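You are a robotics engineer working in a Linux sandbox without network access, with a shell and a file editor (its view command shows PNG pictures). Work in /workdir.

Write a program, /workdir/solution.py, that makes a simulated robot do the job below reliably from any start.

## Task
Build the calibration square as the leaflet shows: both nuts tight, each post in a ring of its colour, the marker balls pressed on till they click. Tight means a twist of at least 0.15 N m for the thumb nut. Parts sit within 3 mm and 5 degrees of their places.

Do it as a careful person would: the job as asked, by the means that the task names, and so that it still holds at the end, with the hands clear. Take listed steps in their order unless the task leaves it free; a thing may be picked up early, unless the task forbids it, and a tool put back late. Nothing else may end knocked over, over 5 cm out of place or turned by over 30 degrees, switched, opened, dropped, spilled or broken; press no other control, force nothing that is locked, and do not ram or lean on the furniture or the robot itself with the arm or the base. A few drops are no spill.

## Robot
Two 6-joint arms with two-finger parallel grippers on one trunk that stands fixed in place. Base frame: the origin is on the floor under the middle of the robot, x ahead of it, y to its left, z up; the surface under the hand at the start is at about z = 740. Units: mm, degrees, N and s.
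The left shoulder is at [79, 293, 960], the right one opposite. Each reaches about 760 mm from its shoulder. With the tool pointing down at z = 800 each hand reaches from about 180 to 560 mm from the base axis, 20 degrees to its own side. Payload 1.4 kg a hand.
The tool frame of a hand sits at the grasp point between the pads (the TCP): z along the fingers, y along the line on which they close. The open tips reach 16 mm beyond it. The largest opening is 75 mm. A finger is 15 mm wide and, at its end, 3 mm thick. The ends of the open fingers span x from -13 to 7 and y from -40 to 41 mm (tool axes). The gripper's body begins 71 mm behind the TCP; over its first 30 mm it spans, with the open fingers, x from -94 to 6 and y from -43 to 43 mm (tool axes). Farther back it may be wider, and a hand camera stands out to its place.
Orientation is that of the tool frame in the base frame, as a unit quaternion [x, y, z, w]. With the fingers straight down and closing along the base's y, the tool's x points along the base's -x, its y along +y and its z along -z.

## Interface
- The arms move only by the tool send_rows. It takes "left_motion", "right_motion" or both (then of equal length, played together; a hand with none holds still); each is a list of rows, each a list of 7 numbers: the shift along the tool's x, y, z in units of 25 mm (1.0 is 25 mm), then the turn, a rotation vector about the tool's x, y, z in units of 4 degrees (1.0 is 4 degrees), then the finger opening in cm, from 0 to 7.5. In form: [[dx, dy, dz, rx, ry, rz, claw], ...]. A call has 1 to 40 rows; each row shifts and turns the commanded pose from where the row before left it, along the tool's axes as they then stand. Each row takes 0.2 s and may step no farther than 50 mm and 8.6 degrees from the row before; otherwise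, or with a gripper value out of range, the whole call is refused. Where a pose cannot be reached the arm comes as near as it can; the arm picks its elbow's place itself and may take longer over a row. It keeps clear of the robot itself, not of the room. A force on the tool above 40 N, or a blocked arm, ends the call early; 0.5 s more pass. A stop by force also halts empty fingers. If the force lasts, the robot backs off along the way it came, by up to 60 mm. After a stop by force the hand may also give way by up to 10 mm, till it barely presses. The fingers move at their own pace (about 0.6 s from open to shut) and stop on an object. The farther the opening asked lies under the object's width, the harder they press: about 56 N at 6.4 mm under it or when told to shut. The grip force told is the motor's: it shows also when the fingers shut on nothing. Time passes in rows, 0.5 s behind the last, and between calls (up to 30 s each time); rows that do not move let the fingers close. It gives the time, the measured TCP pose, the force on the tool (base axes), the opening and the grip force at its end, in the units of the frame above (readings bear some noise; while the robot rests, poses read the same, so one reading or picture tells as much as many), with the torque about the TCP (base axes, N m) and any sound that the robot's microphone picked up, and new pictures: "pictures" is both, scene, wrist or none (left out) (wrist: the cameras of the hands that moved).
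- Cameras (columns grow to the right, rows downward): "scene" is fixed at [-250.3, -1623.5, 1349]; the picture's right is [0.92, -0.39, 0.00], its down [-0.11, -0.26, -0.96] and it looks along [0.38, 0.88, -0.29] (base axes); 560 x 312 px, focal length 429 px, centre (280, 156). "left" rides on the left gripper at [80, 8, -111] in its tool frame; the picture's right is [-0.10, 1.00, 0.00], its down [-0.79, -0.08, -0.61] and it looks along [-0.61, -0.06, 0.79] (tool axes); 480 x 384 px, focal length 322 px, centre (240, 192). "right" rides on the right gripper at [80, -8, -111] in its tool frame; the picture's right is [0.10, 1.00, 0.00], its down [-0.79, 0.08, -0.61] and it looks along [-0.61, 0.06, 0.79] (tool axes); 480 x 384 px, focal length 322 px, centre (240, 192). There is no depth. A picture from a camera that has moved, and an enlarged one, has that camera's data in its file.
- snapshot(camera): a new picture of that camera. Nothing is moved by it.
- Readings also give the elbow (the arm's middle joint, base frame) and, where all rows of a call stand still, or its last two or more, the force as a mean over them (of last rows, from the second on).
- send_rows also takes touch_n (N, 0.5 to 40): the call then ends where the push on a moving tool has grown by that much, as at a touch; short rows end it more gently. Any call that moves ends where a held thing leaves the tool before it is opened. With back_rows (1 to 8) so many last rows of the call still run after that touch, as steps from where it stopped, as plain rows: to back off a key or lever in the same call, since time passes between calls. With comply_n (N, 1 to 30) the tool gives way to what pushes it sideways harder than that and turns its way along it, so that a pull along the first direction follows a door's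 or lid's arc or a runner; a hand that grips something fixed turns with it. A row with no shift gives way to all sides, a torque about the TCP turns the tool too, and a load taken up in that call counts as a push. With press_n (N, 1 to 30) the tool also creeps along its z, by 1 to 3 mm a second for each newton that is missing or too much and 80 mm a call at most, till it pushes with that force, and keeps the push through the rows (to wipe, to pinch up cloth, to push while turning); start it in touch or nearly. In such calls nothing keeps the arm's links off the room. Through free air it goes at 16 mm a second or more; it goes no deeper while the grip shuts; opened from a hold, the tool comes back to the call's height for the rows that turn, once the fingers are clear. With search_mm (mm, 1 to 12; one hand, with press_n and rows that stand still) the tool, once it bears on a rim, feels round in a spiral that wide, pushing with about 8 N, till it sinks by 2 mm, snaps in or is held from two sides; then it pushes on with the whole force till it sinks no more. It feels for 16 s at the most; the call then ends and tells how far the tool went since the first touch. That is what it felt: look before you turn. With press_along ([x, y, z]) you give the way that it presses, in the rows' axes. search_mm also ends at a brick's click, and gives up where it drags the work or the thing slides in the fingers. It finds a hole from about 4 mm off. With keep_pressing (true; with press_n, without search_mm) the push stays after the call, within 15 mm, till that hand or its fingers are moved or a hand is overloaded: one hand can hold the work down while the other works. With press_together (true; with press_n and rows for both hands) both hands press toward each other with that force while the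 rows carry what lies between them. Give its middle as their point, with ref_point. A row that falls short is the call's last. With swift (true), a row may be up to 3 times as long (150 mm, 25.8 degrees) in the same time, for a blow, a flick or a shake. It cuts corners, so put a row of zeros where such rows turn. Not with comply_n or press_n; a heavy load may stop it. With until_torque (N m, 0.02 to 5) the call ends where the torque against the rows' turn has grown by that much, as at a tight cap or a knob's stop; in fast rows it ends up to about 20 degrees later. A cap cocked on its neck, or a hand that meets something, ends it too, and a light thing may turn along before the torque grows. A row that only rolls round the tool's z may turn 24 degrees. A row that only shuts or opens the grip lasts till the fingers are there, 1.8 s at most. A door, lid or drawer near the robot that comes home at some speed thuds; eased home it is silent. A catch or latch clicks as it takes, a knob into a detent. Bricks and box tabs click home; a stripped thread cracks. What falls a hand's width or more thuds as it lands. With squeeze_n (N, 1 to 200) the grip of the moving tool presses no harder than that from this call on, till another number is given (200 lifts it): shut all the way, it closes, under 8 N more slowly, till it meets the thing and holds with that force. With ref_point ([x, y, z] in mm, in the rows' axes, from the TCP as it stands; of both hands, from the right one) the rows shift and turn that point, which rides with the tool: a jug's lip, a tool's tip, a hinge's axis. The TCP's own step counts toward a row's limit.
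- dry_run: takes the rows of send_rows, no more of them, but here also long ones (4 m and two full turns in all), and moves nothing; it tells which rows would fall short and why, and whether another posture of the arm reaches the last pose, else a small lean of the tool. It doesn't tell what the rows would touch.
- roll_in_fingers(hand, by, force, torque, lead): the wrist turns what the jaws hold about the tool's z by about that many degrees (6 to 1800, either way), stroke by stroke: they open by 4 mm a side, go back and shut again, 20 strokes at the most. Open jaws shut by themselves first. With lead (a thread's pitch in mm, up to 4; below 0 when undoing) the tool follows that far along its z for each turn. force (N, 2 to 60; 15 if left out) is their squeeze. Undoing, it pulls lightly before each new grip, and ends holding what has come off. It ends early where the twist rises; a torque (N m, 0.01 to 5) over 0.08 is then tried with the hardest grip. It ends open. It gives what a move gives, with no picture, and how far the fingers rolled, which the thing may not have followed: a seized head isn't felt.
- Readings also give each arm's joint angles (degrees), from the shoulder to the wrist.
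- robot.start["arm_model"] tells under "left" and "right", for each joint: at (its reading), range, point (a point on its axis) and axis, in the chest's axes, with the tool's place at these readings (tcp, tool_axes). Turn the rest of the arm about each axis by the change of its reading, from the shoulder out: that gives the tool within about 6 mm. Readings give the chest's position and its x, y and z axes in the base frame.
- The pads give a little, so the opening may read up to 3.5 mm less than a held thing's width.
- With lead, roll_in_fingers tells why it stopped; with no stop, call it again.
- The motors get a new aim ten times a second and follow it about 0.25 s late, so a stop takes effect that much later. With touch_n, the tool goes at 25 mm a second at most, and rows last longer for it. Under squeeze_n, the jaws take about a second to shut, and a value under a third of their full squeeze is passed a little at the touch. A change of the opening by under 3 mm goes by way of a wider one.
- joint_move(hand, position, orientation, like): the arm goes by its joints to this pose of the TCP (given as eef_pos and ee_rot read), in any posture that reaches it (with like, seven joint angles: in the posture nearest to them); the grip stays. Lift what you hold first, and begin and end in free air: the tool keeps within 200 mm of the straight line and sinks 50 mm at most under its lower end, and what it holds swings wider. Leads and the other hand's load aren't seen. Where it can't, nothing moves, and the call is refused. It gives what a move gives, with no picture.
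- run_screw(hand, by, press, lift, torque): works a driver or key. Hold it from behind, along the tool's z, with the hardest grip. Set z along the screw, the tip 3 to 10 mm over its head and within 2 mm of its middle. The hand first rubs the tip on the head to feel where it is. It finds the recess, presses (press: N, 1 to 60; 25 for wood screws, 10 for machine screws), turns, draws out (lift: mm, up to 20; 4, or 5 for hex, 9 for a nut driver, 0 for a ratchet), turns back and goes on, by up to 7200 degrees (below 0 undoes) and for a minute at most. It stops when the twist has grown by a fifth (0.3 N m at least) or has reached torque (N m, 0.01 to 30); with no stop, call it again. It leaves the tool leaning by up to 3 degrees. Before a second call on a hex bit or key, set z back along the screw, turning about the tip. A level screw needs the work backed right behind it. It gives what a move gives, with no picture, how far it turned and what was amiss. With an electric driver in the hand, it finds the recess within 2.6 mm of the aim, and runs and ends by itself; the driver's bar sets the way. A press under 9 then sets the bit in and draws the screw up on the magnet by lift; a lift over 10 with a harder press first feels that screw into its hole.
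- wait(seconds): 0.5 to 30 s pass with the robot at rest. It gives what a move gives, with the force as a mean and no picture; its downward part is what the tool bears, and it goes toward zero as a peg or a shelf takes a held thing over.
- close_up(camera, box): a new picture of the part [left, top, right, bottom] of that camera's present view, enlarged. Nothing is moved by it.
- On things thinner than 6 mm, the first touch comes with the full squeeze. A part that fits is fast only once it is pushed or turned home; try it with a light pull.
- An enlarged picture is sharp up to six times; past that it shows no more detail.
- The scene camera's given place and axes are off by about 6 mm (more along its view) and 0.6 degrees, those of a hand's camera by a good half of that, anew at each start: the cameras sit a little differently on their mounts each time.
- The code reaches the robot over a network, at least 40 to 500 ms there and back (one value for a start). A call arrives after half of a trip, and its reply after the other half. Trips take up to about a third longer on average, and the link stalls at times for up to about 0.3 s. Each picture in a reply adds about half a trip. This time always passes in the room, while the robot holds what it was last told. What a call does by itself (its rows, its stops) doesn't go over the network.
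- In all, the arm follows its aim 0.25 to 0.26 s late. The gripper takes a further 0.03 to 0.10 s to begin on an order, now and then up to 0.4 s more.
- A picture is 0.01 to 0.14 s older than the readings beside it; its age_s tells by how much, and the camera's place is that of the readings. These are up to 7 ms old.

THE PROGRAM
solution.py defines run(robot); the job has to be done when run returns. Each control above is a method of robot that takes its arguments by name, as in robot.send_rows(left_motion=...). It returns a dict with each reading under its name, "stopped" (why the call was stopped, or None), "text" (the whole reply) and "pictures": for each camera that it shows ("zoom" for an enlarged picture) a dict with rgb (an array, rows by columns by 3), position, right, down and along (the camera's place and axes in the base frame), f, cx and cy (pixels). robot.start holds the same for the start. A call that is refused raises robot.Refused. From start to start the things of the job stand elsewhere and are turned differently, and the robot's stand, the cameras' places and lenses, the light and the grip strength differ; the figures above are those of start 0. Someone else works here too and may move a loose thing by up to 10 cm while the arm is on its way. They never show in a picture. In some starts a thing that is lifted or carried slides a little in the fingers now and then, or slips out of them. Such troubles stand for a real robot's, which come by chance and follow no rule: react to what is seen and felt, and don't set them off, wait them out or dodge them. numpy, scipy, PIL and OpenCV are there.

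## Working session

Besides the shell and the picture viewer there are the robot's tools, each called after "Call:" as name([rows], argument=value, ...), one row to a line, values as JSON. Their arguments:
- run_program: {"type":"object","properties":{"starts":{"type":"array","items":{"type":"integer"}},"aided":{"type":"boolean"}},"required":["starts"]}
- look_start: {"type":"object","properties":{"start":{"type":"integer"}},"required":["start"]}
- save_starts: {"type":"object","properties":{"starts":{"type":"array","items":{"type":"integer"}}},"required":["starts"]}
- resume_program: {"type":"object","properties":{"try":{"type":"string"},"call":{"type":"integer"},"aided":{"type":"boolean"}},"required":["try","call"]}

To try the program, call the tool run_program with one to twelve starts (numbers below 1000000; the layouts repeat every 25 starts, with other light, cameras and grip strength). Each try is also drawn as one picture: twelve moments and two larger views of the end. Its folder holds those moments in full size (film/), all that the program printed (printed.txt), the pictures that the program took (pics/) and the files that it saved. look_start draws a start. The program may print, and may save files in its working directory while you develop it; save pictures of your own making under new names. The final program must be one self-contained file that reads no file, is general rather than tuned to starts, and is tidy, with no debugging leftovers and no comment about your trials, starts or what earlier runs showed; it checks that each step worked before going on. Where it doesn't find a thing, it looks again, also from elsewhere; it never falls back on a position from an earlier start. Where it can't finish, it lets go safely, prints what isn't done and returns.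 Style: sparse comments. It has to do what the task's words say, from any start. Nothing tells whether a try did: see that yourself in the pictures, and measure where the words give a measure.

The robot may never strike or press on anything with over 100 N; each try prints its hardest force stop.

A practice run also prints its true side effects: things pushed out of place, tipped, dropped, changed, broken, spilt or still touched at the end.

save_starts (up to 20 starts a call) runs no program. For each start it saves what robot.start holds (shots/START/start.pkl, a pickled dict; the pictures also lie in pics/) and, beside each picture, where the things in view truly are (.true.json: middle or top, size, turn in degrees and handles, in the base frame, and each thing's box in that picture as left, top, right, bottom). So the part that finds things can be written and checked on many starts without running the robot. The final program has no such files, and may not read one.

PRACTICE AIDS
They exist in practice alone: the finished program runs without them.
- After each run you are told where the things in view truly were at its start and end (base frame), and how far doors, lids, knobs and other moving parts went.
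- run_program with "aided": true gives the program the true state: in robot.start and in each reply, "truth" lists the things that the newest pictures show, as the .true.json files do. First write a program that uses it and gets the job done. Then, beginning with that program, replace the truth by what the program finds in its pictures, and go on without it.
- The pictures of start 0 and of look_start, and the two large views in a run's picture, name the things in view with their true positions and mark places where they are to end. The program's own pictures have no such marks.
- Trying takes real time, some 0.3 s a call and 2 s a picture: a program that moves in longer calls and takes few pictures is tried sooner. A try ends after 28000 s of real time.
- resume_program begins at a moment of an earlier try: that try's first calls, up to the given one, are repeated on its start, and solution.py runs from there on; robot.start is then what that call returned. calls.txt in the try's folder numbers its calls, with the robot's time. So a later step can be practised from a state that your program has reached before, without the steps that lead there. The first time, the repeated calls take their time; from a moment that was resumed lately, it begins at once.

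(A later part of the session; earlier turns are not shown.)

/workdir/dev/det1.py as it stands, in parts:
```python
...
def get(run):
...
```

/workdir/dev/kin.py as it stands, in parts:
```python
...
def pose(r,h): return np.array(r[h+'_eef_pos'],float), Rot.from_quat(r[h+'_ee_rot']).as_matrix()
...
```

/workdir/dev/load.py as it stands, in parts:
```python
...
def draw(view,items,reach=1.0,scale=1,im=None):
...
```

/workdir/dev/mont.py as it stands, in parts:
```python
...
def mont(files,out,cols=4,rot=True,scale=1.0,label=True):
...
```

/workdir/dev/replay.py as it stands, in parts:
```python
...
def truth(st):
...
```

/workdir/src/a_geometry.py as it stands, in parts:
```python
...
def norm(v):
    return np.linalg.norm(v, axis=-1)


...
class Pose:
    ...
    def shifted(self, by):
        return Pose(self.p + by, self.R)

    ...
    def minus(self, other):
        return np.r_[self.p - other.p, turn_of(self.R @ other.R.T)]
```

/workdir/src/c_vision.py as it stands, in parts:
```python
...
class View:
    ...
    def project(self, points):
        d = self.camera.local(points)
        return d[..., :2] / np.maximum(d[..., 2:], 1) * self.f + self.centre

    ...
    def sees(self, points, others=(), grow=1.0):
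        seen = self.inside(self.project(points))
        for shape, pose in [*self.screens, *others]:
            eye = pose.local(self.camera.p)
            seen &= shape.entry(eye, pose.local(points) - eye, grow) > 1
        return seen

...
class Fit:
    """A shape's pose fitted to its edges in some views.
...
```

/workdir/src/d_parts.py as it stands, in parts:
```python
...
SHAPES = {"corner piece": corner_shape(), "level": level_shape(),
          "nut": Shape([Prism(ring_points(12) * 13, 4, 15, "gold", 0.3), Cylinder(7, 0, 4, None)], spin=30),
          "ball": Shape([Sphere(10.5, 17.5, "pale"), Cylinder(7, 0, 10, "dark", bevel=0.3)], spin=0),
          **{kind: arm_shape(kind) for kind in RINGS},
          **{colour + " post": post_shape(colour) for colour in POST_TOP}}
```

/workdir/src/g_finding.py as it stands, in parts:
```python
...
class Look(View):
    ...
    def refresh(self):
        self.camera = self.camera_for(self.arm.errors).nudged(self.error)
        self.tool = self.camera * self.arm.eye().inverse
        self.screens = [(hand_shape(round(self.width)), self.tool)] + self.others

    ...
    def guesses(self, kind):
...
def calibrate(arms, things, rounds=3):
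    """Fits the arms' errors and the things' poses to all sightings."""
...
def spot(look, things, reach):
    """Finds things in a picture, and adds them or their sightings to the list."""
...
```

```bash
cd /workdir && cat src/f_arm.py src/g_finding.py
```

```text
# ---------------------------------------------------------------- one arm

def finger_solids(side, width):
    def section(z, back, front, thick, thin):
        return [(x, side * (width / 2 + y), z) for x, y in ((back, 0), (front, 0), (front, thick), (back, thin))]
    kink = section(-8, -26, 6.5, 7, 5)
    return [Solid(section(16, -4.5, 6, 2.7, 2.7) + kink, None),
            Solid(kink + section(-45, -66, 7, 22.5, 12) + section(-72, -94, 7, 25, 20), None)]


@functools.lru_cache(maxsize=None)
def hand_shape(width):
    return Shape(finger_solids(1, width) + finger_solids(-1, width) + [box(-94, 7, 50, -98, -65, None)])


WRIST_SHAPE = Shape([Cylinder(34, -200, -95, None, (-44, 0)), box(-20, 104, 22, -138, -102, None)])


def eased(a, b, count):
    t = np.arange(1, count + 1) / count
    return list(a + (b - a) * (0.4 * t + 0.6 * t * t * (3 - 2 * t))[:, None])


class Arm:
    """Moves in the joints' readings; errors tell how the true arm differs from them."""

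    # joint offsets, sag, shift and tilt of the base, shift and turn of the camera, play of the turret
    USUAL = np.r_[0, 0.3, 0.4, 0, 0, 0, 0, 0.5, 0, 1.15, 0.85, -0.1, 0, 0, 0, 0, -0.9, 0, np.zeros(6), -0.11]
    SPREAD = np.r_[0.3, 0.5, 0.6, 3, 2, 3.5, 0.01, 0.3, 0.3, 0.4, 0.4, 0.15, 12, 6, 4, 0.2, 0.3, 0.01,
                   4, 4, 5, 0.3, 0.3, 0.3, 0.04]
    FRICTION = np.array([0.3, 0.65, 0.45, 0.3, 0.35, 0.3])
    STIFFNESS = np.array([80, 80, 80, 10, 10, 10.0])

    def __init__(self, robot, side):
        self.robot, self.side, self.sign = robot, side, 1 if side == "left" else -1
        self.base = np.array([60.0, 300 * self.sign, 960])
        self.errors = self.USUAL.copy()
        self.held, self.grip = None, None
        self.read(robot.start)
        self.turret, self.slack = self.q[0], 0.0
        self.aim, self.command, self.opening = self.q, forward(self.base, self.q)[0], self.width
        picture = robot.start["pictures"][side]
        axes = np.array([picture["right"], picture["down"], picture["along"]]).T
        self.mount = self.command.inverse * Pose(picture["position"], Rotation.from_matrix(axes).as_matrix())
        self.white = table_colour(picture["rgb"])

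    def read(self, reply):
        def reading(name):
            return np.array(reply[f"{self.side}_{name}"], float)
        j = reading("joint angles")
        q = np.array([-self.sign * j[0], j[1], j[3], j[4], self.sign * (90 - j[5]), -self.sign * j[6]])
        told = Pose(reading("eef_pos"), Rotation.from_quat(reading("ee_rot")).as_matrix())
        weights = np.repeat([10, 20], 3)
        q += np.linalg.lstsq(np.vstack([jacobian(self.base, q) * weights[:, None], 30 * np.eye(6)]),
                             np.r_[told.minus(forward(self.base, q)[0]) * weights, np.zeros(6)], rcond=None)[0]
        self.q, self.width, self.reply = q, float(reading("width")), reply
        self.force, self.moment = reading("ft_force"), reading("moment")

    def bend(self, q, slack, errors):
        return errors[:6] + errors[6:12] * gravity_levers(q) + np.eye(6)[0] * errors[24] * slack

    def stand(self, errors):
        return Pose(self.base + errors[12:15], rotation(errors[15:18]))

    def tool_at(self, q, slack=0.0, errors=None):
        errors = self.errors if errors is None else errors
        return self.stand(errors) * forward(ORIGIN, q + self.bend(q, slack, errors))[0]

    def eye(self, errors=None):
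        return self.mount.nudged((self.errors if errors is None else errors)[18:24])

    @property
    def tool(self):
        return self.tool_at(self.q, self.slack)

    def joints_for(self, tool, slack=0.0, margin=0.0):
        q = inverse(ORIGIN, self.stand(self.errors).inverse * tool)
        if q is None:
            return None
        q = q - self.bend(q, slack, self.errors)
        return q if np.all((q > LOWEST + margin) & (q < HIGHEST - margin)) else None

    def must_reach(self, tool, slack=0.0):
        q = self.joints_for(tool, slack, -2)
        if q is None:
            raise Trouble("out of reach")
        return q

    def follow(self, path, opening=None, picture=False, **options):
        """Sends the joints' aims, one row each."""
        self.opening = self.opening if opening is None else opening
        for first in range(0, len(path), 40):
            rows, command = [], self.command
            for q in path[first:first + 40]:
                step = command.inverse * forward(self.base, q)[0]
                shift, turn = step.p.round(1), turn_of(step.R).round(2)
                command = command * Pose(shift, rotation(turn))
                moved = np.clip(self.turret, q[0] - 0.35, q[0] + 0.35) - self.turret
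                self.turret, self.slack = self.turret + moved, np.clip(self.slack + moved / 0.12, -1, 1)
                rows.append([*(shift / 25).tolist(), *(turn / 4).tolist(), float(np.clip(self.opening / 10, 0, 7.5))])
            shown = "wrist" if picture and first + 40 >= len(path) else "none"
            reply = self.robot.send_rows(**{self.side + "_motion": rows}, pictures=shown, **options)
            self.command, self.aim = command, q
            self.read(reply)
            if reply["stopped"] or any("reach" in key for key in reply):
                self.resume()
                raise Stopped(reply["stopped"] or "out of reach")
        return reply

    def resume(self):
        """Sets the aim to where the arm stands."""
        self.aim, self.command = self.q, forward(self.base, self.q)[0]
        self.read(self.robot.joint_move(hand=self.side, position=self.command.p.tolist(),
                                        orientation=Rotation.from_matrix(self.command.R).as_quat().tolist(),
                                        like=list(self.reply[self.side + "_joint angles"])))

    def rows_between(self, a, b, speed=150.0):
        step = forward(ORIGIN, a)[0].minus(forward(ORIGIN, b)[0])
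        turn = max(np.abs(b - a).max(), norm(step[3:]), 0.75 * np.abs((b - a) @ TURNS).sum())
        sweep = max(norm(step[:3]), 6.5 * abs(b[0] - a[0]))
        return eased(a, b, int(max(sweep / speed * 5, turn / 5)) + 1)

    def through(self, stops, speed=150.0):
        stops = [self.aim, *stops]
        return [q for a, b in zip(stops, stops[1:]) for q in self.rows_between(a, b, speed)]

    def set_opening(self, opening, **options):
        return self.follow([self.aim] * 2, opening, **options)


# ---------------------------------------------------------------- finding things

KIT = {"corner piece": 1, "long arm": 1, "short arm": 1, "nut": 2, "level": 2,
       "red post": 2, "blue post": 2, "gold post": 2, "ball": 6}


def ring_samples(x, colour):
    return [((x + 7.8 * c, 7.8 * s, DECK), colour) for c, s, _ in ring_points(4)]


# For each kind: the colour and place of a patch that gives it away, the patch's area, and points of known colour.
SIGNS = {
    "corner piece": ("gold", (0, 0, DECK), 270, ring_samples(0, "gold") + [
        (p, "steel") for a in (38, 65) for b in (-10, 10) for p in ((a, b, 10), (b, a, 10))]),
    **{kind: ("blue", (x, 0, DECK), 270, [s for ring in RINGS[kind] for s in ring_samples(*ring)] + [
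        ((x, 0, DECK), "dark") for x in (39, 64, 115, 178)]) for kind, x in (("long arm", 200), ("short arm", 95))},
    "level": ("green", (0, 0, 9), 950, [((x, y, 10), "green") for x in (-19, -14, 14, 19) for y in (-5, 5)]),
    "nut": ("gold", (0, 0, 9.5), 600, [(p * 9 + 12 * UP, "gold") for p in ring_points(8)]),
    "ball": ("pale", (0, 0, 17.5), 340, [(p * 6 + 17.5 * UP, "pale") for p in ring_points(8)]),
    **{colour + " post": (colour, (0, 0, (SPIGOT + top) / 2), 130 + 6 * (top - SPIGOT),
                          [((0, 0, z), colour) for z in np.linspace(SPIGOT, top - 10, 6)])
       for colour, top in POST_TOP.items()}}


class Thing:
    def __init__(self, kind, pose):
        self.kind, self.shape, self.pose = kind, SHAPES[kind], pose
        self.sightings, self.fixed = [], False

    @property
    def middle(self):
        return self.pose(self.shape.middle)


class Look(View):
    """A hand camera's picture with the arm's readings."""

    def __init__(self, arm, picture, others=()):
        super().__init__(picture, None, arm.white)
        self.arm, self.q, self.slack, self.width, self.others = arm, arm.q, arm.slack, arm.width, list(others)
        self.error = np.zeros(6)
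        self.refresh()

    def camera_for(self, errors):
        return self.arm.tool_at(self.q, self.slack, errors) * self.arm.eye(errors)

    def refresh(self):
        self.camera = self.camera_for(self.arm.errors).nudged(self.error)
        self.tool = self.camera * self.arm.eye().inverse
        self.screens = [(hand_shape(round(self.width)), self.tool)] + self.others

    def patches(self, colour):
        """Middles and areas (pixels) of the patches of a colour."""
        soft = cv2.GaussianBlur(self.image, (0, 0), 0.8)
        match = likeness(soft, colour) > 0.45
        if colour == "pale":
            match &= np.log((soft[..., 2] + 0.03) / (soft[..., 0] + 0.03)) > 0.08
            depth = cv2.distanceTransform(match.astype(np.uint8), cv2.DIST_L2, 5)
            rows, columns = np.nonzero((depth > 3.5) & (depth == ndimage.maximum_filter(depth, 13)))
            return [(np.array([c, r]), np.pi * depth[r, c] ** 2) for r, c in zip(rows, columns)]
        _, _, stats, middles = cv2.connectedComponentsWithStats(match.astype(np.uint8))
        return [(middle, area) for middle, area in zip(middles[1:], stats[1:, 4]) if area > 15]

    def guesses(self, kind):
        colour, anchor, usual, samples = SIGNS[kind]
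        points, colours = np.array([p for p, _ in samples]) - anchor, np.array([c for _, c in samples])
        yaws = np.arange(0, SHAPES[kind].spin, 2.0) if SHAPES[kind].spin > 30 else [0]
        turned = np.array([points @ rz(yaw).T for yaw in yaws])
        for pixel, area in self.patches(colour):
            at = self.on_plane(pixel, TABLE + anchor[2])
            size = area * (self.camera.local(at)[2] / self.f) ** 2
            if not (on_bench(at) and 0.3 * usual < size < 2.2 * usual):
                continue
            rgb = self.sample(self.project(at + turned))
            score = sum(likeness(rgb[:, colours == c], c).sum(1) for c in set(colours)) / len(points)
            best = np.argmax(ndimage.gaussian_filter1d(score, 1.5, mode="wrap"))
            if score[best] > 0.6:
                yield Pose(at, rz(yaws[best])) * Pose(-np.array(anchor))


def on_bench(p):
    return 150 < p[0] < 780 and -700 < p[1] < 560


def measure(looks, kind, pose, reach, others=(), loose=1.0):
    """The fit of a resting thing near a pose, or None if it isn't there."""
    shape = SHAPES[kind]
    spread = [2 * reach, 2 * reach, loose * (4 if shape.spin == 0 else 1.5), 0.7 * loose, 0.7 * loose,
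              15 if shape.spin == 30 else 1.5 * reach]
    fit = Fit(looks, shape, pose, spread, reach, others)
    return fit if fit.support > 0.6 and fit.count >= 30 and fit.shown > 0.4 else None


def calibrate(arms, things, rounds=3):
    """Fits the arms' errors and the things' poses to all sightings."""
    count = len(Arm.USUAL)
    size = count * len(arms) + 6 * len(things)
    looks = {}
    for i, thing in enumerate(things):
        for look, relative, information in thing.sightings:
            looks.setdefault(look, []).append((i, relative, information))
    for _ in range(rounds):
        H, g, solved = np.zeros((size, size)), np.zeros(size), []
        for k, arm in enumerate(arms):
            own = k * count + np.arange(count)
            H[own, own], g[own] = Arm.SPREAD ** -2, (Arm.USUAL - arm.errors) / Arm.SPREAD ** 2
        for i, thing in enumerate(things):
            own, off = count * len(arms) + 6 * i + np.arange(6), thing.pose.p[2] - TABLE
            lean = np.degrees(np.cross(UP, thing.pose.R[:, 2]))
            stiff = 1 / np.square([100, 100, 5 if thing.shape.spin == 0 else 0.1, 0.05, 0.05, 50])
            H[own, own], g[own] = stiff, -stiff * [0, 0, off, lean[0], lean[1], 0]
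        for look, sightings in looks.items():
            arm, camera = look.arm, look.camera_for(look.arm.errors)
            slope = np.array([look.camera_for(arm.errors + e).minus(camera) for e in 0.01 * np.eye(count)]).T / 0.01
            both, A, b = np.kron(np.eye(2), camera.R), np.zeros((size + 6, size + 6)), np.zeros(size + 6)
            for i, relative, information in sightings:
                seen, known = camera * relative, things[i].pose * Pose(things[i].shape.middle)
                miss = seen.minus(known)
                if things[i].shape.spin <= 30:
                    miss[3:] = np.degrees(np.cross(known.R[:, 2], seen.R[:, 2]))
                lever = np.eye(6)
                lever[:3, 3:] = np.radians(np.cross(np.eye(3), seen.p - camera.p)).T
                weight, left = both @ information @ both.T, miss + lever @ look.error
                weight = weight / (1 + left @ weight @ left / 25) ** 0.75
                used = np.r_[arms.index(arm) * count + np.arange(count), count * len(arms) + 6 * i + np.arange(6),
                             size + np.arange(6)]
                J = np.hstack([lever @ slope, -np.eye(6), lever])
                A[np.ix_(used, used)] += J.T @ weight @ J
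                b[used] -= J.T @ weight @ miss
            own = np.linalg.inv(A[size:, size:] + np.diag(np.repeat([0.25, 0.07], 3) ** -2.0))
            H += A[:size, :size] - A[:size, size:] @ own @ A[size:, :size]
            g += b[:size] - A[:size, size:] @ own @ b[size:]
            solved.append((look, own @ b[size:], own @ A[size:, :size]))
        step = np.linalg.solve(H, g)
        for k, arm in enumerate(arms):
            arm.errors = arm.errors + step[k * count:(k + 1) * count]
        for thing, move in zip(things, step[count * len(arms):].reshape(-1, 6)):
            centre = Pose(thing.shape.middle)
            thing.pose = (thing.pose * centre).nudged(move) * centre.inverse
        for look, alone, coupled in solved:
            look.error = alone - coupled @ step


def add_sighting(thing, look, fit):
    both = np.kron(np.eye(2), look.camera.R)
    relative = look.camera.inverse * fit.pose * Pose(thing.shape.middle)
    thing.sightings.append((look, relative, both.T @ fit.information @ both))


def spot(look, things, reach):
    """Finds things in a picture, and adds them or their sightings to the list."""
    look.refresh()
    for kind in KIT:
        known = [thing for thing in things if thing.kind == kind]
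        starts = [t.pose for t in known if len(t.sightings) > 1 and look.sees(t.middle[None])[0]]
        for pose in starts + list(look.guesses(kind)):
            middle = pose(SHAPES[kind].middle)
            if any(norm(t.middle - middle) < 12 and t.sightings and t.sightings[-1][0] is look for t in known):
                continue
            fit = measure([look], kind, pose, reach, loose=reach / 2)
            if fit:
                middle = fit.pose(SHAPES[kind].middle)
                ray = unit(middle - look.camera.p)
                gaps = [norm(np.cross(t.middle - middle, ray)) + 0.3 * norm(t.middle - middle) for t in known]
                if not gaps or min(gaps) > 4 * reach:
                    known.append(Thing(kind, fit.pose))
                    things.append(known[-1])
                    gaps.append(0)
                thing = known[np.argmin(gaps)]
                if not (thing.sightings and thing.sightings[-1][0] is look):
                    add_sighting(thing, look, fit)
```

```bash
cd /workdir && cat dev/load.py dev/build.py dev/rec.py dev/replay.py dev/t_survey.py dev/det1.py dev/surv_opt.py dev/mont.py
```

```text
import glob,pickle,sys,time
sys.path.insert(0,'/workdir/dev')
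def source(only=None):
    return ''.join(open(f).read() for f in sorted(glob.glob('/workdir/src/*.py')) if only is None or f.split('/')[-1][0] in only)
for _f in sorted(glob.glob('/workdir/src/*.py')): exec(compile(open(_f).read(),_f,'exec'))
np.set_printoptions(precision=2, suppress=True, linewidth=170)
def draw(view,items,reach=1.0,scale=1,im=None):
    if im is None:
        im=np.clip(view.image[...,::-1]*[135,148,152],0,255).astype(np.uint8)
        im=cv2.resize(im,None,fx=scale,fy=scale,interpolation=cv2.INTER_CUBIC)
    for shape,pose in items:
        i,P,px,n,s=view.find_edges(shape,pose,reach)
        if not len(i): continue
        q=view.project(pose(P))
        for a,b,c in zip(q,px,s):
            a=tuple(np.round(((a+.5)*scale-.5)*16).astype(int));b=tuple(np.round(((b+.5)*scale-.5)*16).astype(int))
            cv2.circle(im,a,16,(255,255,0) if c>.2 else (0,0,255),-1,cv2.LINE_AA,4)
            if c>.2: cv2.line(im,a,b,(255,0,255),1,cv2.LINE_AA,4)
    return im
import sys;sys.path.insert(0,'/workdir/dev')
import glob
src=''.join(open(f).read() for f in sorted(glob.glob('/workdir/src/*.py')))
for t in sys.argv[1:]: src+='\n\n'+open(f'/workdir/dev/{t}.py').read()
open('/workdir/solution.py','w').write(src)
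print(len(src.splitlines()),'lines')
import pickle, os, time
class Recorder:
    def __init__(self, robot):
        self.robot, self.start, self.Refused, self.log = robot, robot.start, robot.Refused, []
        self.keep('start', {}, robot.start)
    def keep(self, name, args, r):
        r = dict(r); r.pop('arm_model', None)
        r['pictures'] = {k: {**p, 'rgb': None, 'sum': int(p['rgb'].astype(np.int64).sum())} for k, p in r.get('pictures', {}).items()}
        self.log.append((name, args, r))
    def __getattr__(self, name):
        def call(**args):
            r = getattr(self.robot, name)(**args); self.keep(name, args, r); return r
        return call
    def save(self): pickle.dump(self.log, open('log.pkl', 'wb'))
from load import *
import json,os
def load_log(run):
    d=f'/workdir/runs/{run}';log=pickle.load(open(d+'/log.pkl','rb'));files={}
    for f in sorted(glob.glob(d+'/pics/*.png'),key=lambda f:int(os.path.basename(f).split('_')[0])): files.setdefault(f.split('_')[-1][:-4],[]).append(f)
    for name,args,r in log:
        for k,p in r['pictures'].items(): p['file']=files[k].pop(0) if files.get(k) else None
    return log
def fill(r):
    r=dict(r);r['pictures']={k:{**p,'rgb':cv2.imread(p['file'])[...,::-1].copy()} for k,p in r['pictures'].items()}
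    for p in r['pictures'].values():
        if int(p['rgb'].astype(np.int64).sum())!=p['sum']: print('picture differs',p['file'])
    return r
class Done(BaseException): pass
class Replay:
    class Refused(Exception): pass
    def __init__(s,run,stop=None): s.log=load_log(run);s.start=fill(s.log[0][2]);s.i=0;s.stop=stop or len(s.log)-1
    def __getattr__(s,name):
        def call(**args):
            if s.i>=s.stop: raise Done()
            s.i+=1;n,a,r=s.log[s.i]
            assert n==name,(s.i,n,name)
            return fill(r)
        return call
NAMES={'spirit level':'level','thumb nut':'nut','marker ball':'ball','tall gold post':'gold post','medium blue post':'blue post','short red post':'red post'}
def truth(st):
    out=[]
    for k in('scene','left','right'):
        for t in json.load(open(f'/workdir/shots/{st%25}/pics/000_{k}.true.json'))['things']:
            k=NAMES.get(t['name'],t['name'])
            if k not in SHAPES: continue
            off={'corner piece':(28,28),'long arm':(143.5,0),'short arm':(116,0)}.get(k,(0,0))
            P=Pose.flat(*t['centre'][:2],t['yaw'],t['foot_top_z'][0])*Pose((-off[0],-off[1],0))
            if not any(a==k and norm(Q.p-P.p)<3 for a,Q in out): out.append((k,P))
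    return out
SURVEY = np.array([[28, 14, 106, 70, 0, -16], [14, 16, 118, 42, 40, -70], [6, -4, 124, 50, 28, -100], [16, 24, 86, 66, 0, -78], [-12, 18, 114, 72, 28, -36], [-54, 42, 62, 70, -20, -100], [-36, -4, 128, 30, 4, 34], [-32, 42, 62, 80, -12, 20], [-26, 40, 68, 62, 16, 32], [8, 26, 90, 44, -28, 98], [24, 10, 106, 54, -14, 92], [24, 36, 74, 68, 24, 80]], float)
PARK = np.array([35, 2, 95, 80, 0, 0.])
def run(robot):
    robot = Recorder(robot)
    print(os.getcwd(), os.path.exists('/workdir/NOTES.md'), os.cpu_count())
    arms = [Arm(robot, 'left'), Arm(robot, 'right')]
    def mir(arm, q): return q * [arm.sign, 1, 1, 1, arm.sign, arm.sign]
    for arm in arms: arm.follow(arm.through([mir(arm, PARK)], 220), 0)
    for arm in arms:
        for q in SURVEY:
            q = mir(arm, q)
            arm.follow(arm.through([q], 220) + [q], 0, picture=True)
        arm.follow(arm.through([mir(arm, PARK)], 220))
    robot.save()
from replay import *
from mont import mont
exec(open('t_survey.py').read().split('def run')[0])
def get(run):
    robot=Replay(run);arms=[Arm(robot,'left'),Arm(robot,'right')];looks=[]
    def mir(arm, q): return q * [arm.sign, 1, 1, 1, arm.sign, arm.sign]
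    for arm in arms: arm.follow(arm.through([mir(arm, PARK)], 220), 0)
    for arm in arms:
        P=[]
        for q in SURVEY:
            q=mir(arm,q);r=arm.follow(arm.through([q],220)+[q],0,picture=True);P.append((r['pictures'][arm.side],arm.q,arm.slack,arm.width))
        arm.white=np.median([table_colour(p[0]['rgb']) for p in P],0)
        for p,arm.q,arm.slack,arm.width in P: looks.append(Look(arm,p))
        arm.follow(arm.through([mir(arm, PARK)], 220))
    return arms,looks
def report(st,things):
    T=truth(st);pairs=[]
    for t in things:
        c=[(norm(P.p-t.pose.p),P) for k,P in T if k==t.kind];d,P=min(c,key=lambda x:x[0]) if c else (99,None)
        t.true=P if d<30 else None
    good=[t for t in things if t.true is not None and len(t.sightings)>1]
    off=np.median([t.pose.p-t.true.p for t in good],0)
    print(' off',off,'rms',np.sqrt(np.mean([(t.pose.p-t.true.p-off)**2 for t in good],0)))
    for k in KIT:
        print('   ',k,KIT[k],[(len(t.sightings),*(t.pose.p.round().astype(int).tolist() if t.true is None else [])) for t in sorted(things,key=lambda t:-len(t.sightings)) if t.kind==k])
if __name__=='__main__':
  for st in map(int,sys.argv[1:]):
    arms,looks=get(f'015_start{st}');things=[];t0=time.time()
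    for i,look in enumerate(looks):
        spot(look,things,7 if i%12<5 else 5)
        if things: calibrate(arms,things,2)
    print(st,time.time()-t0);report(st,things)
    for a in arms: print(a.errors)
    things=[]
    for look in looks: spot(look,things,3)
    calibrate(arms,things,4)
    print(st,time.time()-t0);report(st,things)
    for a in arms: print(a.errors)
    if len(sys.argv)==2:
        mont([draw(l,[(t.shape,t.pose) for t in things if any(s[0] is l for s in t.sightings)]) for l in looks],'/workdir/pics/m0.png',6,scale=.66)
from load import *
class R: start=pickle.load(open('/workdir/shots/0/start.pkl','rb'))
arm=Arm(R,'left');rng=np.random.default_rng(1)
pic=R.start['pictures']['left'];H=hand_shape(0);HC=np.vstack([H.corners,WRIST_SHAPE.corners])
G=np.array([(x,y,750) for x in range(200,721,40) for y in range(-160,601,40)],float)
GW=np.where(G[:,1]<-60,.5,1)*np.where(G[:,0]>660,.6,1)
LM=np.c_[rng.uniform(220,620,16),rng.uniform(-150,450,16),np.full(16,755)]
n=25;C=[]
while len(C)<700:
    P=Pose((rng.uniform(230,520),rng.uniform(-100,520),rng.uniform(890,980)),rz(rng.uniform(-140,110))@ry(rng.uniform(-25,35))@rx(rng.uniform(-25,25))@DOWN)
    q=arm.joints_for(P,margin=2)
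    if q is None: continue
    q=(q/2).round()*2;P=arm.tool_at(q);c=P(HC)
    if c[:,2].min()<882 or c[:,0].max()>545 or c[:,0].min()<175 or np.hypot(c[:,0]-60,c[:,1]-300).min()<130: continue
    cam=P*arm.mount;v=View(pic,cam,[1,1,1],[(H,P)])
    def vis(X): return v.sees(X,grow=5)&v.inside(v.project(X),15)&(norm(X-cam.p)<480)&(cam.local(X)[:,2]>0)
    s=np.array([(arm.tool_at(q,0,arm.errors+e)*arm.eye(arm.errors+e)).minus(cam) for e in .01*np.eye(n)]).T/.01
    size=n+32;A=np.zeros((size+6,size+6))
    for i in np.flatnonzero(vis(LM)):
        lev=np.c_[np.eye(3),np.radians(np.cross(np.eye(3),LM[i]-cam.p)).T];ray=unit(LM[i]-cam.p)
        W=(np.eye(3)-np.outer(ray,ray))/(.3*norm(LM[i]-cam.p)/322)**2
        J=np.zeros((3,size+6));J[:,:n]=lev@s;J[:2,n+2*i:n+2*i+2]=-np.eye(2);J[:,-6:]=lev;A+=J.T@W@J
    own=np.linalg.inv(A[size:,size:]+np.diag(np.repeat([.25,.07],3)**-2.))
    C.append((q,vis(G)*np.clip(1.6-norm(G-cam.p)/450,0,1),A[:size,:size]-A[:size,size:]@own@A[size:,:size]))
T=[]
while len(T)<30:
    P=Pose((rng.uniform(250,560),rng.uniform(-100,400),765),rz(rng.uniform(-130,100))@ry(rng.uniform(-25,5))@DOWN)
    q=arm.joints_for(P);q1=arm.joints_for(P.raised(50))
    if q is None or q1 is None: continue
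    def f(e):
        cam=arm.tool_at(q1,0,e)*arm.eye(e);d=cam.R@((arm.tool_at(q1)*arm.eye()).local(P.p));t=arm.tool_at(q,0,e)
        return np.r_[cam.p+d*(765-cam.p[2])/d[2]-t.p,t.R[:2,2]*40]
    T.append(np.array([f(arm.errors+e)-f(arm.errors) for e in .01*np.eye(n)]).T/.01)
T=np.array(T);H0=np.diag(np.r_[Arm.SPREAD**-2,np.full(32,1e-4)]);TT=np.einsum('kij,kil->jl',T,T)/len(T)
def cost(I,show=False):
    cov=np.linalg.inv(H0+sum(C[i][2] for i in I))[:n,:n];c=sum(C[i][1] for i in I)
    if show: print(np.sqrt(np.einsum('kij,jl,kil->i',T,cov,T)/len(T)),np.sqrt(np.diag(cov)));print(c.reshape(14,20).round().astype(int))
    return (TT*cov).sum()+25*(GW*np.exp(-c*1.0)).mean()
I=list(range(12))
for it in range(4):
    for k in range(len(I)):
        I[k]=min(range(len(C)),key=lambda j:cost(I[:k]+[j]+I[k+1:]) if j not in I[:k]+I[k+1:] else 1e9)
print(cost(I,True))
Q=np.array([C[i][0] for i in I]);import itertools
o=list(range(len(Q)));d=lambda o:sum(np.abs((a-b)*[2,1,1,1,1,1]).max() for a,b in zip(np.vstack([[15,10,90,80,0,15],Q[o]]),np.vstack([Q[o],[15,10,90,80,0,15]])))
for it in range(20000):
    a,b=sorted(rng.integers(0,len(Q)+1,2));p=o[:a]+o[a:b][::-1]+o[b:]
    if d(p)<d(o)+rng.exponential(20*(1-it/20000)+1e-9): o=p
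print(Q[o].astype(int).tolist());print(np.array([arm.tool_at(q).p for q in Q[o]]).round())
import sys,cv2,numpy as np,os
def mont(files,out,cols=4,rot=True,scale=1.0,label=True):
    ims=[]
    for f in files:
        im=cv2.imread(f) if isinstance(f,str) else f
        if rot and im.shape[:2]==(384,480): im=cv2.rotate(im,cv2.ROTATE_180)
        im=cv2.resize(im,(int(480*scale),int(384*scale)),interpolation=cv2.INTER_AREA if scale<1 else cv2.INTER_CUBIC)
        if label and isinstance(f,str): cv2.putText(im,os.path.basename(f)[:-4],(3,14),0,0.45,(0,255,255),1)
        ims.append(im)
    while len(ims)%cols: ims.append(np.zeros_like(ims[0]))
    cv2.imwrite(out,np.vstack([np.hstack(ims[i:i+cols]) for i in range(0,len(ims),cols)]))
if __name__=='__main__':
    mont(sys.argv[3:],'/workdir/pics/m0.png',int(sys.argv[1]),scale=float(sys.argv[2]))
```

View /workdir/start0/pics/000_scene.png

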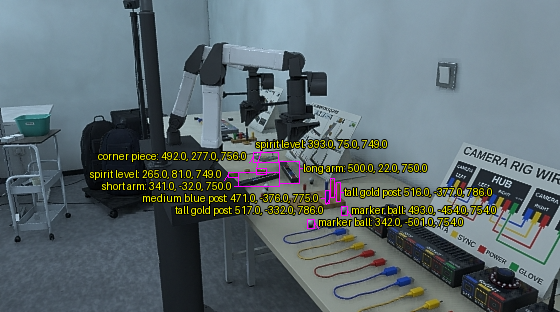

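```bash
cd /workdir/dev && export OMP_NUM_THREADS=1 && ls ../runs && (python det1.py 1 4 13 > /tmp/a.txt 2>&1 & python det1.py 6 17 > /tmp/b.txt 2>&1; wait; cat /tmp/a.txt /tmp/b.txt | grep -v '^\[\|^  *-\?[0-9]' | cut -c1-220)
```

```text
002_start1
003_start0
004_start0
005_start0
005_start3
005_start8
006_start0
007_start0
008_start0
009_start0
010_start0
011_start0
011_start3
012_start3
012_start8
013_start0
014_start0
015_start0
015_start1
015_start13
015_start17
015_start4
015_start6
1 7.03885293006897
 off [ 4.94 -0.68  0.37] rms [0.47 0.57 0.77]
    corner piece 1 [(1,)]
    long arm 1 [(5,)]
    short arm 1 [(9,)]
    nut 2 [(7,), (6,)]
    level 2 [(7,), (4,)]
    red post 2 [(5,), (5,), (1, 494, 544, 740)]
    blue post 2 [(5,), (4,), (1, 520, -430, 740)]
    gold post 2 [(6,), (5,)]
    ball 6 [(12, 403, -23, 740), (8,), (6, 262, -84, 740), (6,), (6,), (6, 378, -303, 741), (1, 266, -271, 740), (1, 700, -95, 740)]
1 11.434756517410278
 off [ 4.63 -1.25  0.22] rms [0.79 0.66 0.64]
    corner piece 1 []
    long arm 1 [(5,)]
    short arm 1 [(9,)]
    nut 2 [(7,), (5,)]
    level 2 [(7,), (3,)]
    red post 2 [(6,), (4,), (1, 495, 543, 740)]
    blue post 2 [(5,), (1, 519, -428, 740), (1, 473, -504, 739), (1,), (1, 481, -493, 740), (1,)]
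    gold post 2 [(4,), (4,), (1,)]
    ball 6 [(12, 403, -23, 740), (8,), (6, 262, -84, 740), (6,), (6,), (6, 378, -304, 740), (2, 263, -299, 730)]
4 7.440480470657349
 off [0.28 1.22 0.05] rms [0.68 1.06 0.9 ]
    corner piece 1 [(9,)]
    long arm 1 [(6,)]
    short arm 1 [(4,)]
    nut 2 [(5,), (4,), (1, 453, -629, 740)]
    level 2 [(7,), (6,)]
    red post 2 [(6,), (6, 647, -376, 741)]
    blue post 2 [(6,), (3,), (1, 599, -276, 739), (1, 560, -396, 740)]
    gold post 2 [(6,), (3,)]
    ball 6 [(11,), (9, 406, -134, 740), (8,), (6,), (5, 434, -429, 740), (2,), (1, 348, -18, 740), (1, 479, -529, 740), (1, 391, 8, 741)]
4 12.318733930587769
 off [0.34 1.06 0.05] rms [0.63 1.12 1.07]
    corner piece 1 [(9,)]
    long arm 1 [(6,)]
    short arm 1 [(4,)]
    nut 2 [(5,), (4,), (1, 452, -627, 740)]
    level 2 [(7,), (6,)]
    red post 2 [(6, 647, -376, 741), (3,), (3,)]
    blue post 2 [(4,), (3,), (1, 599, -276, 739), (1, 560, -395, 740), (1,)]
    gold post 2 [(5,), (4,), (1, 602, -366, 739)]
    ball 6 [(11,), (9, 406, -134, 740), (8,), (6,), (5, 434, -429, 740), (2,), (1, 348, -18, 740), (1, 480, -529, 740)]
13 7.186369895935059
 off [ 6.79 -4.46  0.04] rms [1.1  0.58 0.63]
    corner piece 1 [(1, 418, 169, 740), (1,)]
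    long arm 1 [(8,)]
    short arm 1 [(5,)]
    nut 2 [(4,), (4,), (1, 409, -633, 740)]
    level 2 [(9,), (3,)]
    red post 2 [(8,), (7,)]
    blue post 2 [(5,), (5, 539, -276, 748), (1, 544, -313, 738), (1, 501, -411, 738)]
    gold post 2 [(5,), (4,), (1, 516, -560, 746)]
    ball 6 [(12,), (12,), (7, 322, -239, 740), (6, 479, -428, 740), (5,), (5,), (2, 307, -113, 738), (2,), (1, 218, 432, 739), (1, 255, 432, 740), (1, 282, 432, 740), (1, 330, -134, 740), (1, 433, -480, 740)]
13 11.679780006408691
 off [ 6.88 -4.19  0.06] rms [0.85 0.55 0.58]
    corner piece 1 [(1,)]
    long arm 1 [(8,)]
    short arm 1 [(5,)]
    nut 2 [(5,), (4,), (1, 409, -633, 740)]
    level 2 [(9,), (4,)]
    red post 2 [(8,), (4,), (3,)]
    blue post 2 [(5,), (5, 539, -275, 748), (1, 544, -310, 739), (1, 501, -408, 739), (1, 509, -393, 740)]
    gold post 2 [(4,), (4,), (1, 547, -411, 740), (1,), (1,)]
    ball 6 [(12,), (12,), (7, 323, -238, 740), (6, 480, -428, 740), (5,), (4,), (2,), (1, 218, 432, 740), (1, 252, 432, 740), (1, 267, 433, 740), (1, 323, -143, 740), (1, 435, -534, 740)]
6 7.570028066635132
 off [-12.57  -0.65   0.04] rms [0.53 0.59 0.69]
    corner piece 1 [(4,), (1, 272, 70, 740)]
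    long arm 1 [(4,)]
    short arm 1 [(6,)]
    nut 2 [(8,), (6,)]
    level 2 [(9,), (6,)]
    red post 2 [(9,), (5,)]
    blue post 2 [(4,), (2,), (1, 566, 553, 735), (1, 301, 162, 740), (1, 545, -438, 740), (1, 514, -578, 740), (1,), (1,)]
    gold post 2 [(4,), (4,)]
    ball 6 [(6,), (5, 327, -457, 740), (5, 326, -536, 740), (4,), (3,), (3, 676, -391, 740), (1, 336, 288, 740), (1, 390, -46, 740), (1, 426, -104, 741)]
6 12.189814567565918
 off [-12.67  -0.57   0.08] rms [0.54 0.51 0.63]
    corner piece 1 [(3,), (1, 274, 69, 740)]
    long arm 1 [(4,)]
    short arm 1 [(6,)]
    nut 2 [(9,), (6,)]
    level 2 [(9,), (5,)]
    red post 2 [(9,), (6,)]
    blue post 2 [(5,), (2,), (1, 301, 162, 740), (1, 545, -439, 740), (1, 514, -578, 740), (1,), (1,)]
    gold post 2 [(4,), (4,)]
    ball 6 [(6,), (5, 327, -457, 740), (4,), (4, 326, -536, 740), (4,), (3, 676, -391, 740), (1, 336, 288, 740), (1, 356, 287, 740), (1, 325, -546, 740), (1, 426, -104, 740), (1, 326, -493, 740)]
17 7.478734970092773
 off [ 3.87 -1.78  0.02] rms [0.76 0.82 0.66]
    corner piece 1 [(3,)]
    long arm 1 [(2,)]
    short arm 1 [(4,)]
    nut 2 [(7,), (4,), (1, 553, -574, 740)]
    level 2 [(5,), (3,)]
    red post 2 [(7,), (5,)]
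    blue post 2 [(10,), (5,)]
    gold post 2 [(4,), (3,), (1, 556, -127, 740)]
    ball 6 [(12, 395, -57, 740), (12,), (10,), (7, 553, -26, 740), (6, 451, -279, 748), (5,), (2, 394, 491, 755), (2, 420, 490, 722), (1, 545, 163, 740), (1, 329, 145, 740), (1, 512, 217, 740), (1, 442, 491, 740), (1, 46
17 11.998439311981201
 off [ 3.96 -0.06  0.01] rms [0.56 0.62 0.4 ]
    corner piece 1 [(4,)]
    long arm 1 [(2,)]
    short arm 1 [(4,)]
    nut 2 [(7,), (4,), (1, 555, -574, 740)]
    level 2 [(5,), (4,)]
    red post 2 [(7,), (5,), (1, 539, -613, 740)]
    blue post 2 [(10,), (5,)]
    gold post 2 [(4,), (3,)]
    ball 6 [(12, 395, -56, 740), (12,), (10,), (6, 553, -24, 740), (5,), (3, 452, -278, 748), (2, 452, -277, 748), (1, 329, 146, 740), (1, 509, 219, 740), (1, 459, 492, 740), (1, 389, 491, 740), (1, 421, 491, 740), (1, 4
```

```bash
cd /workdir/dev && export OMP_NUM_THREADS=1 && cat > det2.py <<'EOF'
from det1 import *
st=int(sys.argv[1]);kinds=sys.argv[2].split(',')
arms,looks=get(f'015_start{st}');things=[]
for i,look in enumerate(looks):
    spot(look,things,7 if i%12<5 else 5)
    if things: calibrate(arms,things,2)
T=truth(st)
good=[(t.pose.p-P.p) for t in things for k,P in T if k==t.kind and norm(t.pose.p-P.p)<20 and len(t.sightings)>3]
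off=np.median(good,0)
ims=[]
for k,P in T:
    if k in kinds:
        P=P.shifted(off)
        for i,l in enumerate(looks):
            l.refresh()
            m=P(SHAPES[k].middle)
            if l.sees(m[None])[0]:
                f=Fit([l],SHAPES[k],P,[6,6,1.5,.7,.7,4],3)
                g=[q for q in l.guesses(k) if norm(q.p-P.p)<30]
                print(k,i,'support %.2f count %d shown %.2f'%(f.support,f.count,f.shown),f.pose.minus(P),[q.minus(P)[[0,1,5]].round(1).tolist() for q in g])
                im=draw(l,[(SHAPES[k],f.pose)],1.0,3);c=(l.project(m)*3).astype(int)
                im=cv2.copyMakeBorder(im,300,300,300,300,0)[c[1]+300-192:c[1]+300+192,c[0]+300-240:c[0]+300+240]
                ims.append(im)
mont(ims[:12],'/workdir/pics/m0.png',4,scale=.8)
EOF
python det2.py 13 "corner piece"
```

```text
corner piece 4 support 0.54 count 105 shown 0.87 [-0.48  0.29 -0.52 -0.23 -0.23  0.28] [[-0.5, 1.3, -2.0]]
corner piece 6 support 0.47 count 105 shown 1.00 [-0.65  0.2  -0.26  0.02  0.13  0.13] []
corner piece 8 support 0.42 count 50 shown 0.53 [-1.47  0.82 -0.36  0.04  0.22  0.38] []
corner piece 13 support 0.72 count 58 shown 0.33 [-1.04  0.76  0.   -0.01  0.    0.22] []
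corner piece 14 support 0.79 count 187 shown 1.00 [-0.76  1.09  0.02  0.04  0.07  0.13] []
```

View /workdir/pics/m0.png

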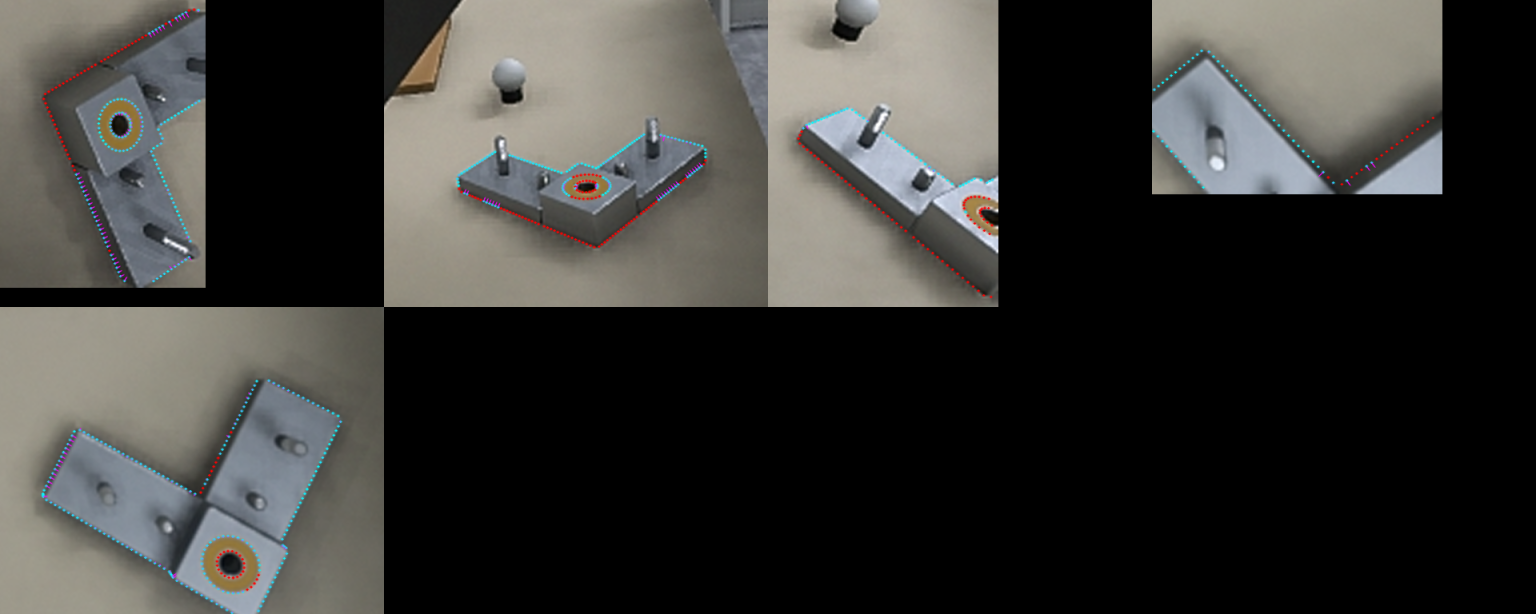

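```bash
cd /workdir/dev && export OMP_NUM_THREADS=1 && python - <<'EOF'
import json,collections
names=collections.Counter()
for st in range(20):
    seen={}
    for k in('scene','left','right'):
        for t in json.load(open(f'/workdir/shots/{st}/pics/000_{k}.true.json'))['things']:
            names[t['name']]+=1
            if t['name'] not in ('spirit level','thumb nut','marker ball','tall gold post','medium blue post','short red post'): seen[t['name']]=t
    print(st,{k[:5]:(*[round(x) for x in t['centre'][:2]],round(t['yaw'])) for k,t in seen.items()})
print(names)
print(t)
EOF
python - <<'EOF'
import sys;sys.path.insert(0,'/workdir/dev')
from mont import *
import glob
fs=sorted(glob.glob('/workdir/runs/015_start4/pics/*.png'));fs=[f for f in fs if '000_' not in f]
mont(fs,'/workdir/pics/m0.png',6,scale=.6)
EOF
```

```text
0 {'corne': (492, 277, 17), 'long ': (500, 22, -102), 'short': (341, -32, 16)}
1 {'corne': (264, -315, -108), 'long ': (490, -200, -90), 'short': (325, 90, -79)}
2 {'corne': (384, -66, -171), 'long ': (565, -157, -77), 'short': (420, 51, -160)}
3 {'corne': (308, 61, -170), 'long ': (436, 38, -108), 'short': (339, 224, 4)}
4 {'corne': (377, 9, 109), 'long ': (560, -12, -109), 'short': (364, 200, -172)}
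5 {'corne': (314, -174, -93), 'long ': (561, -32, 89), 'short': (582, 191, -176)}
6 {'corne': (432, -89, -10), 'long ': (509, -228, 159), 'short': (306, 145, -104)}
7 {'corne': (442, -69, 171), 'long ': (507, 56, 170), 'short': (560, 220, 74)}
8 {'corne': (563, 105, -135), 'long ': (540, -100, -90), 'short': (306, 189, -100)}Traceback (most recent call last):
  File "<stdin>", line 9, in <module>
KeyError: 'yaw'
```

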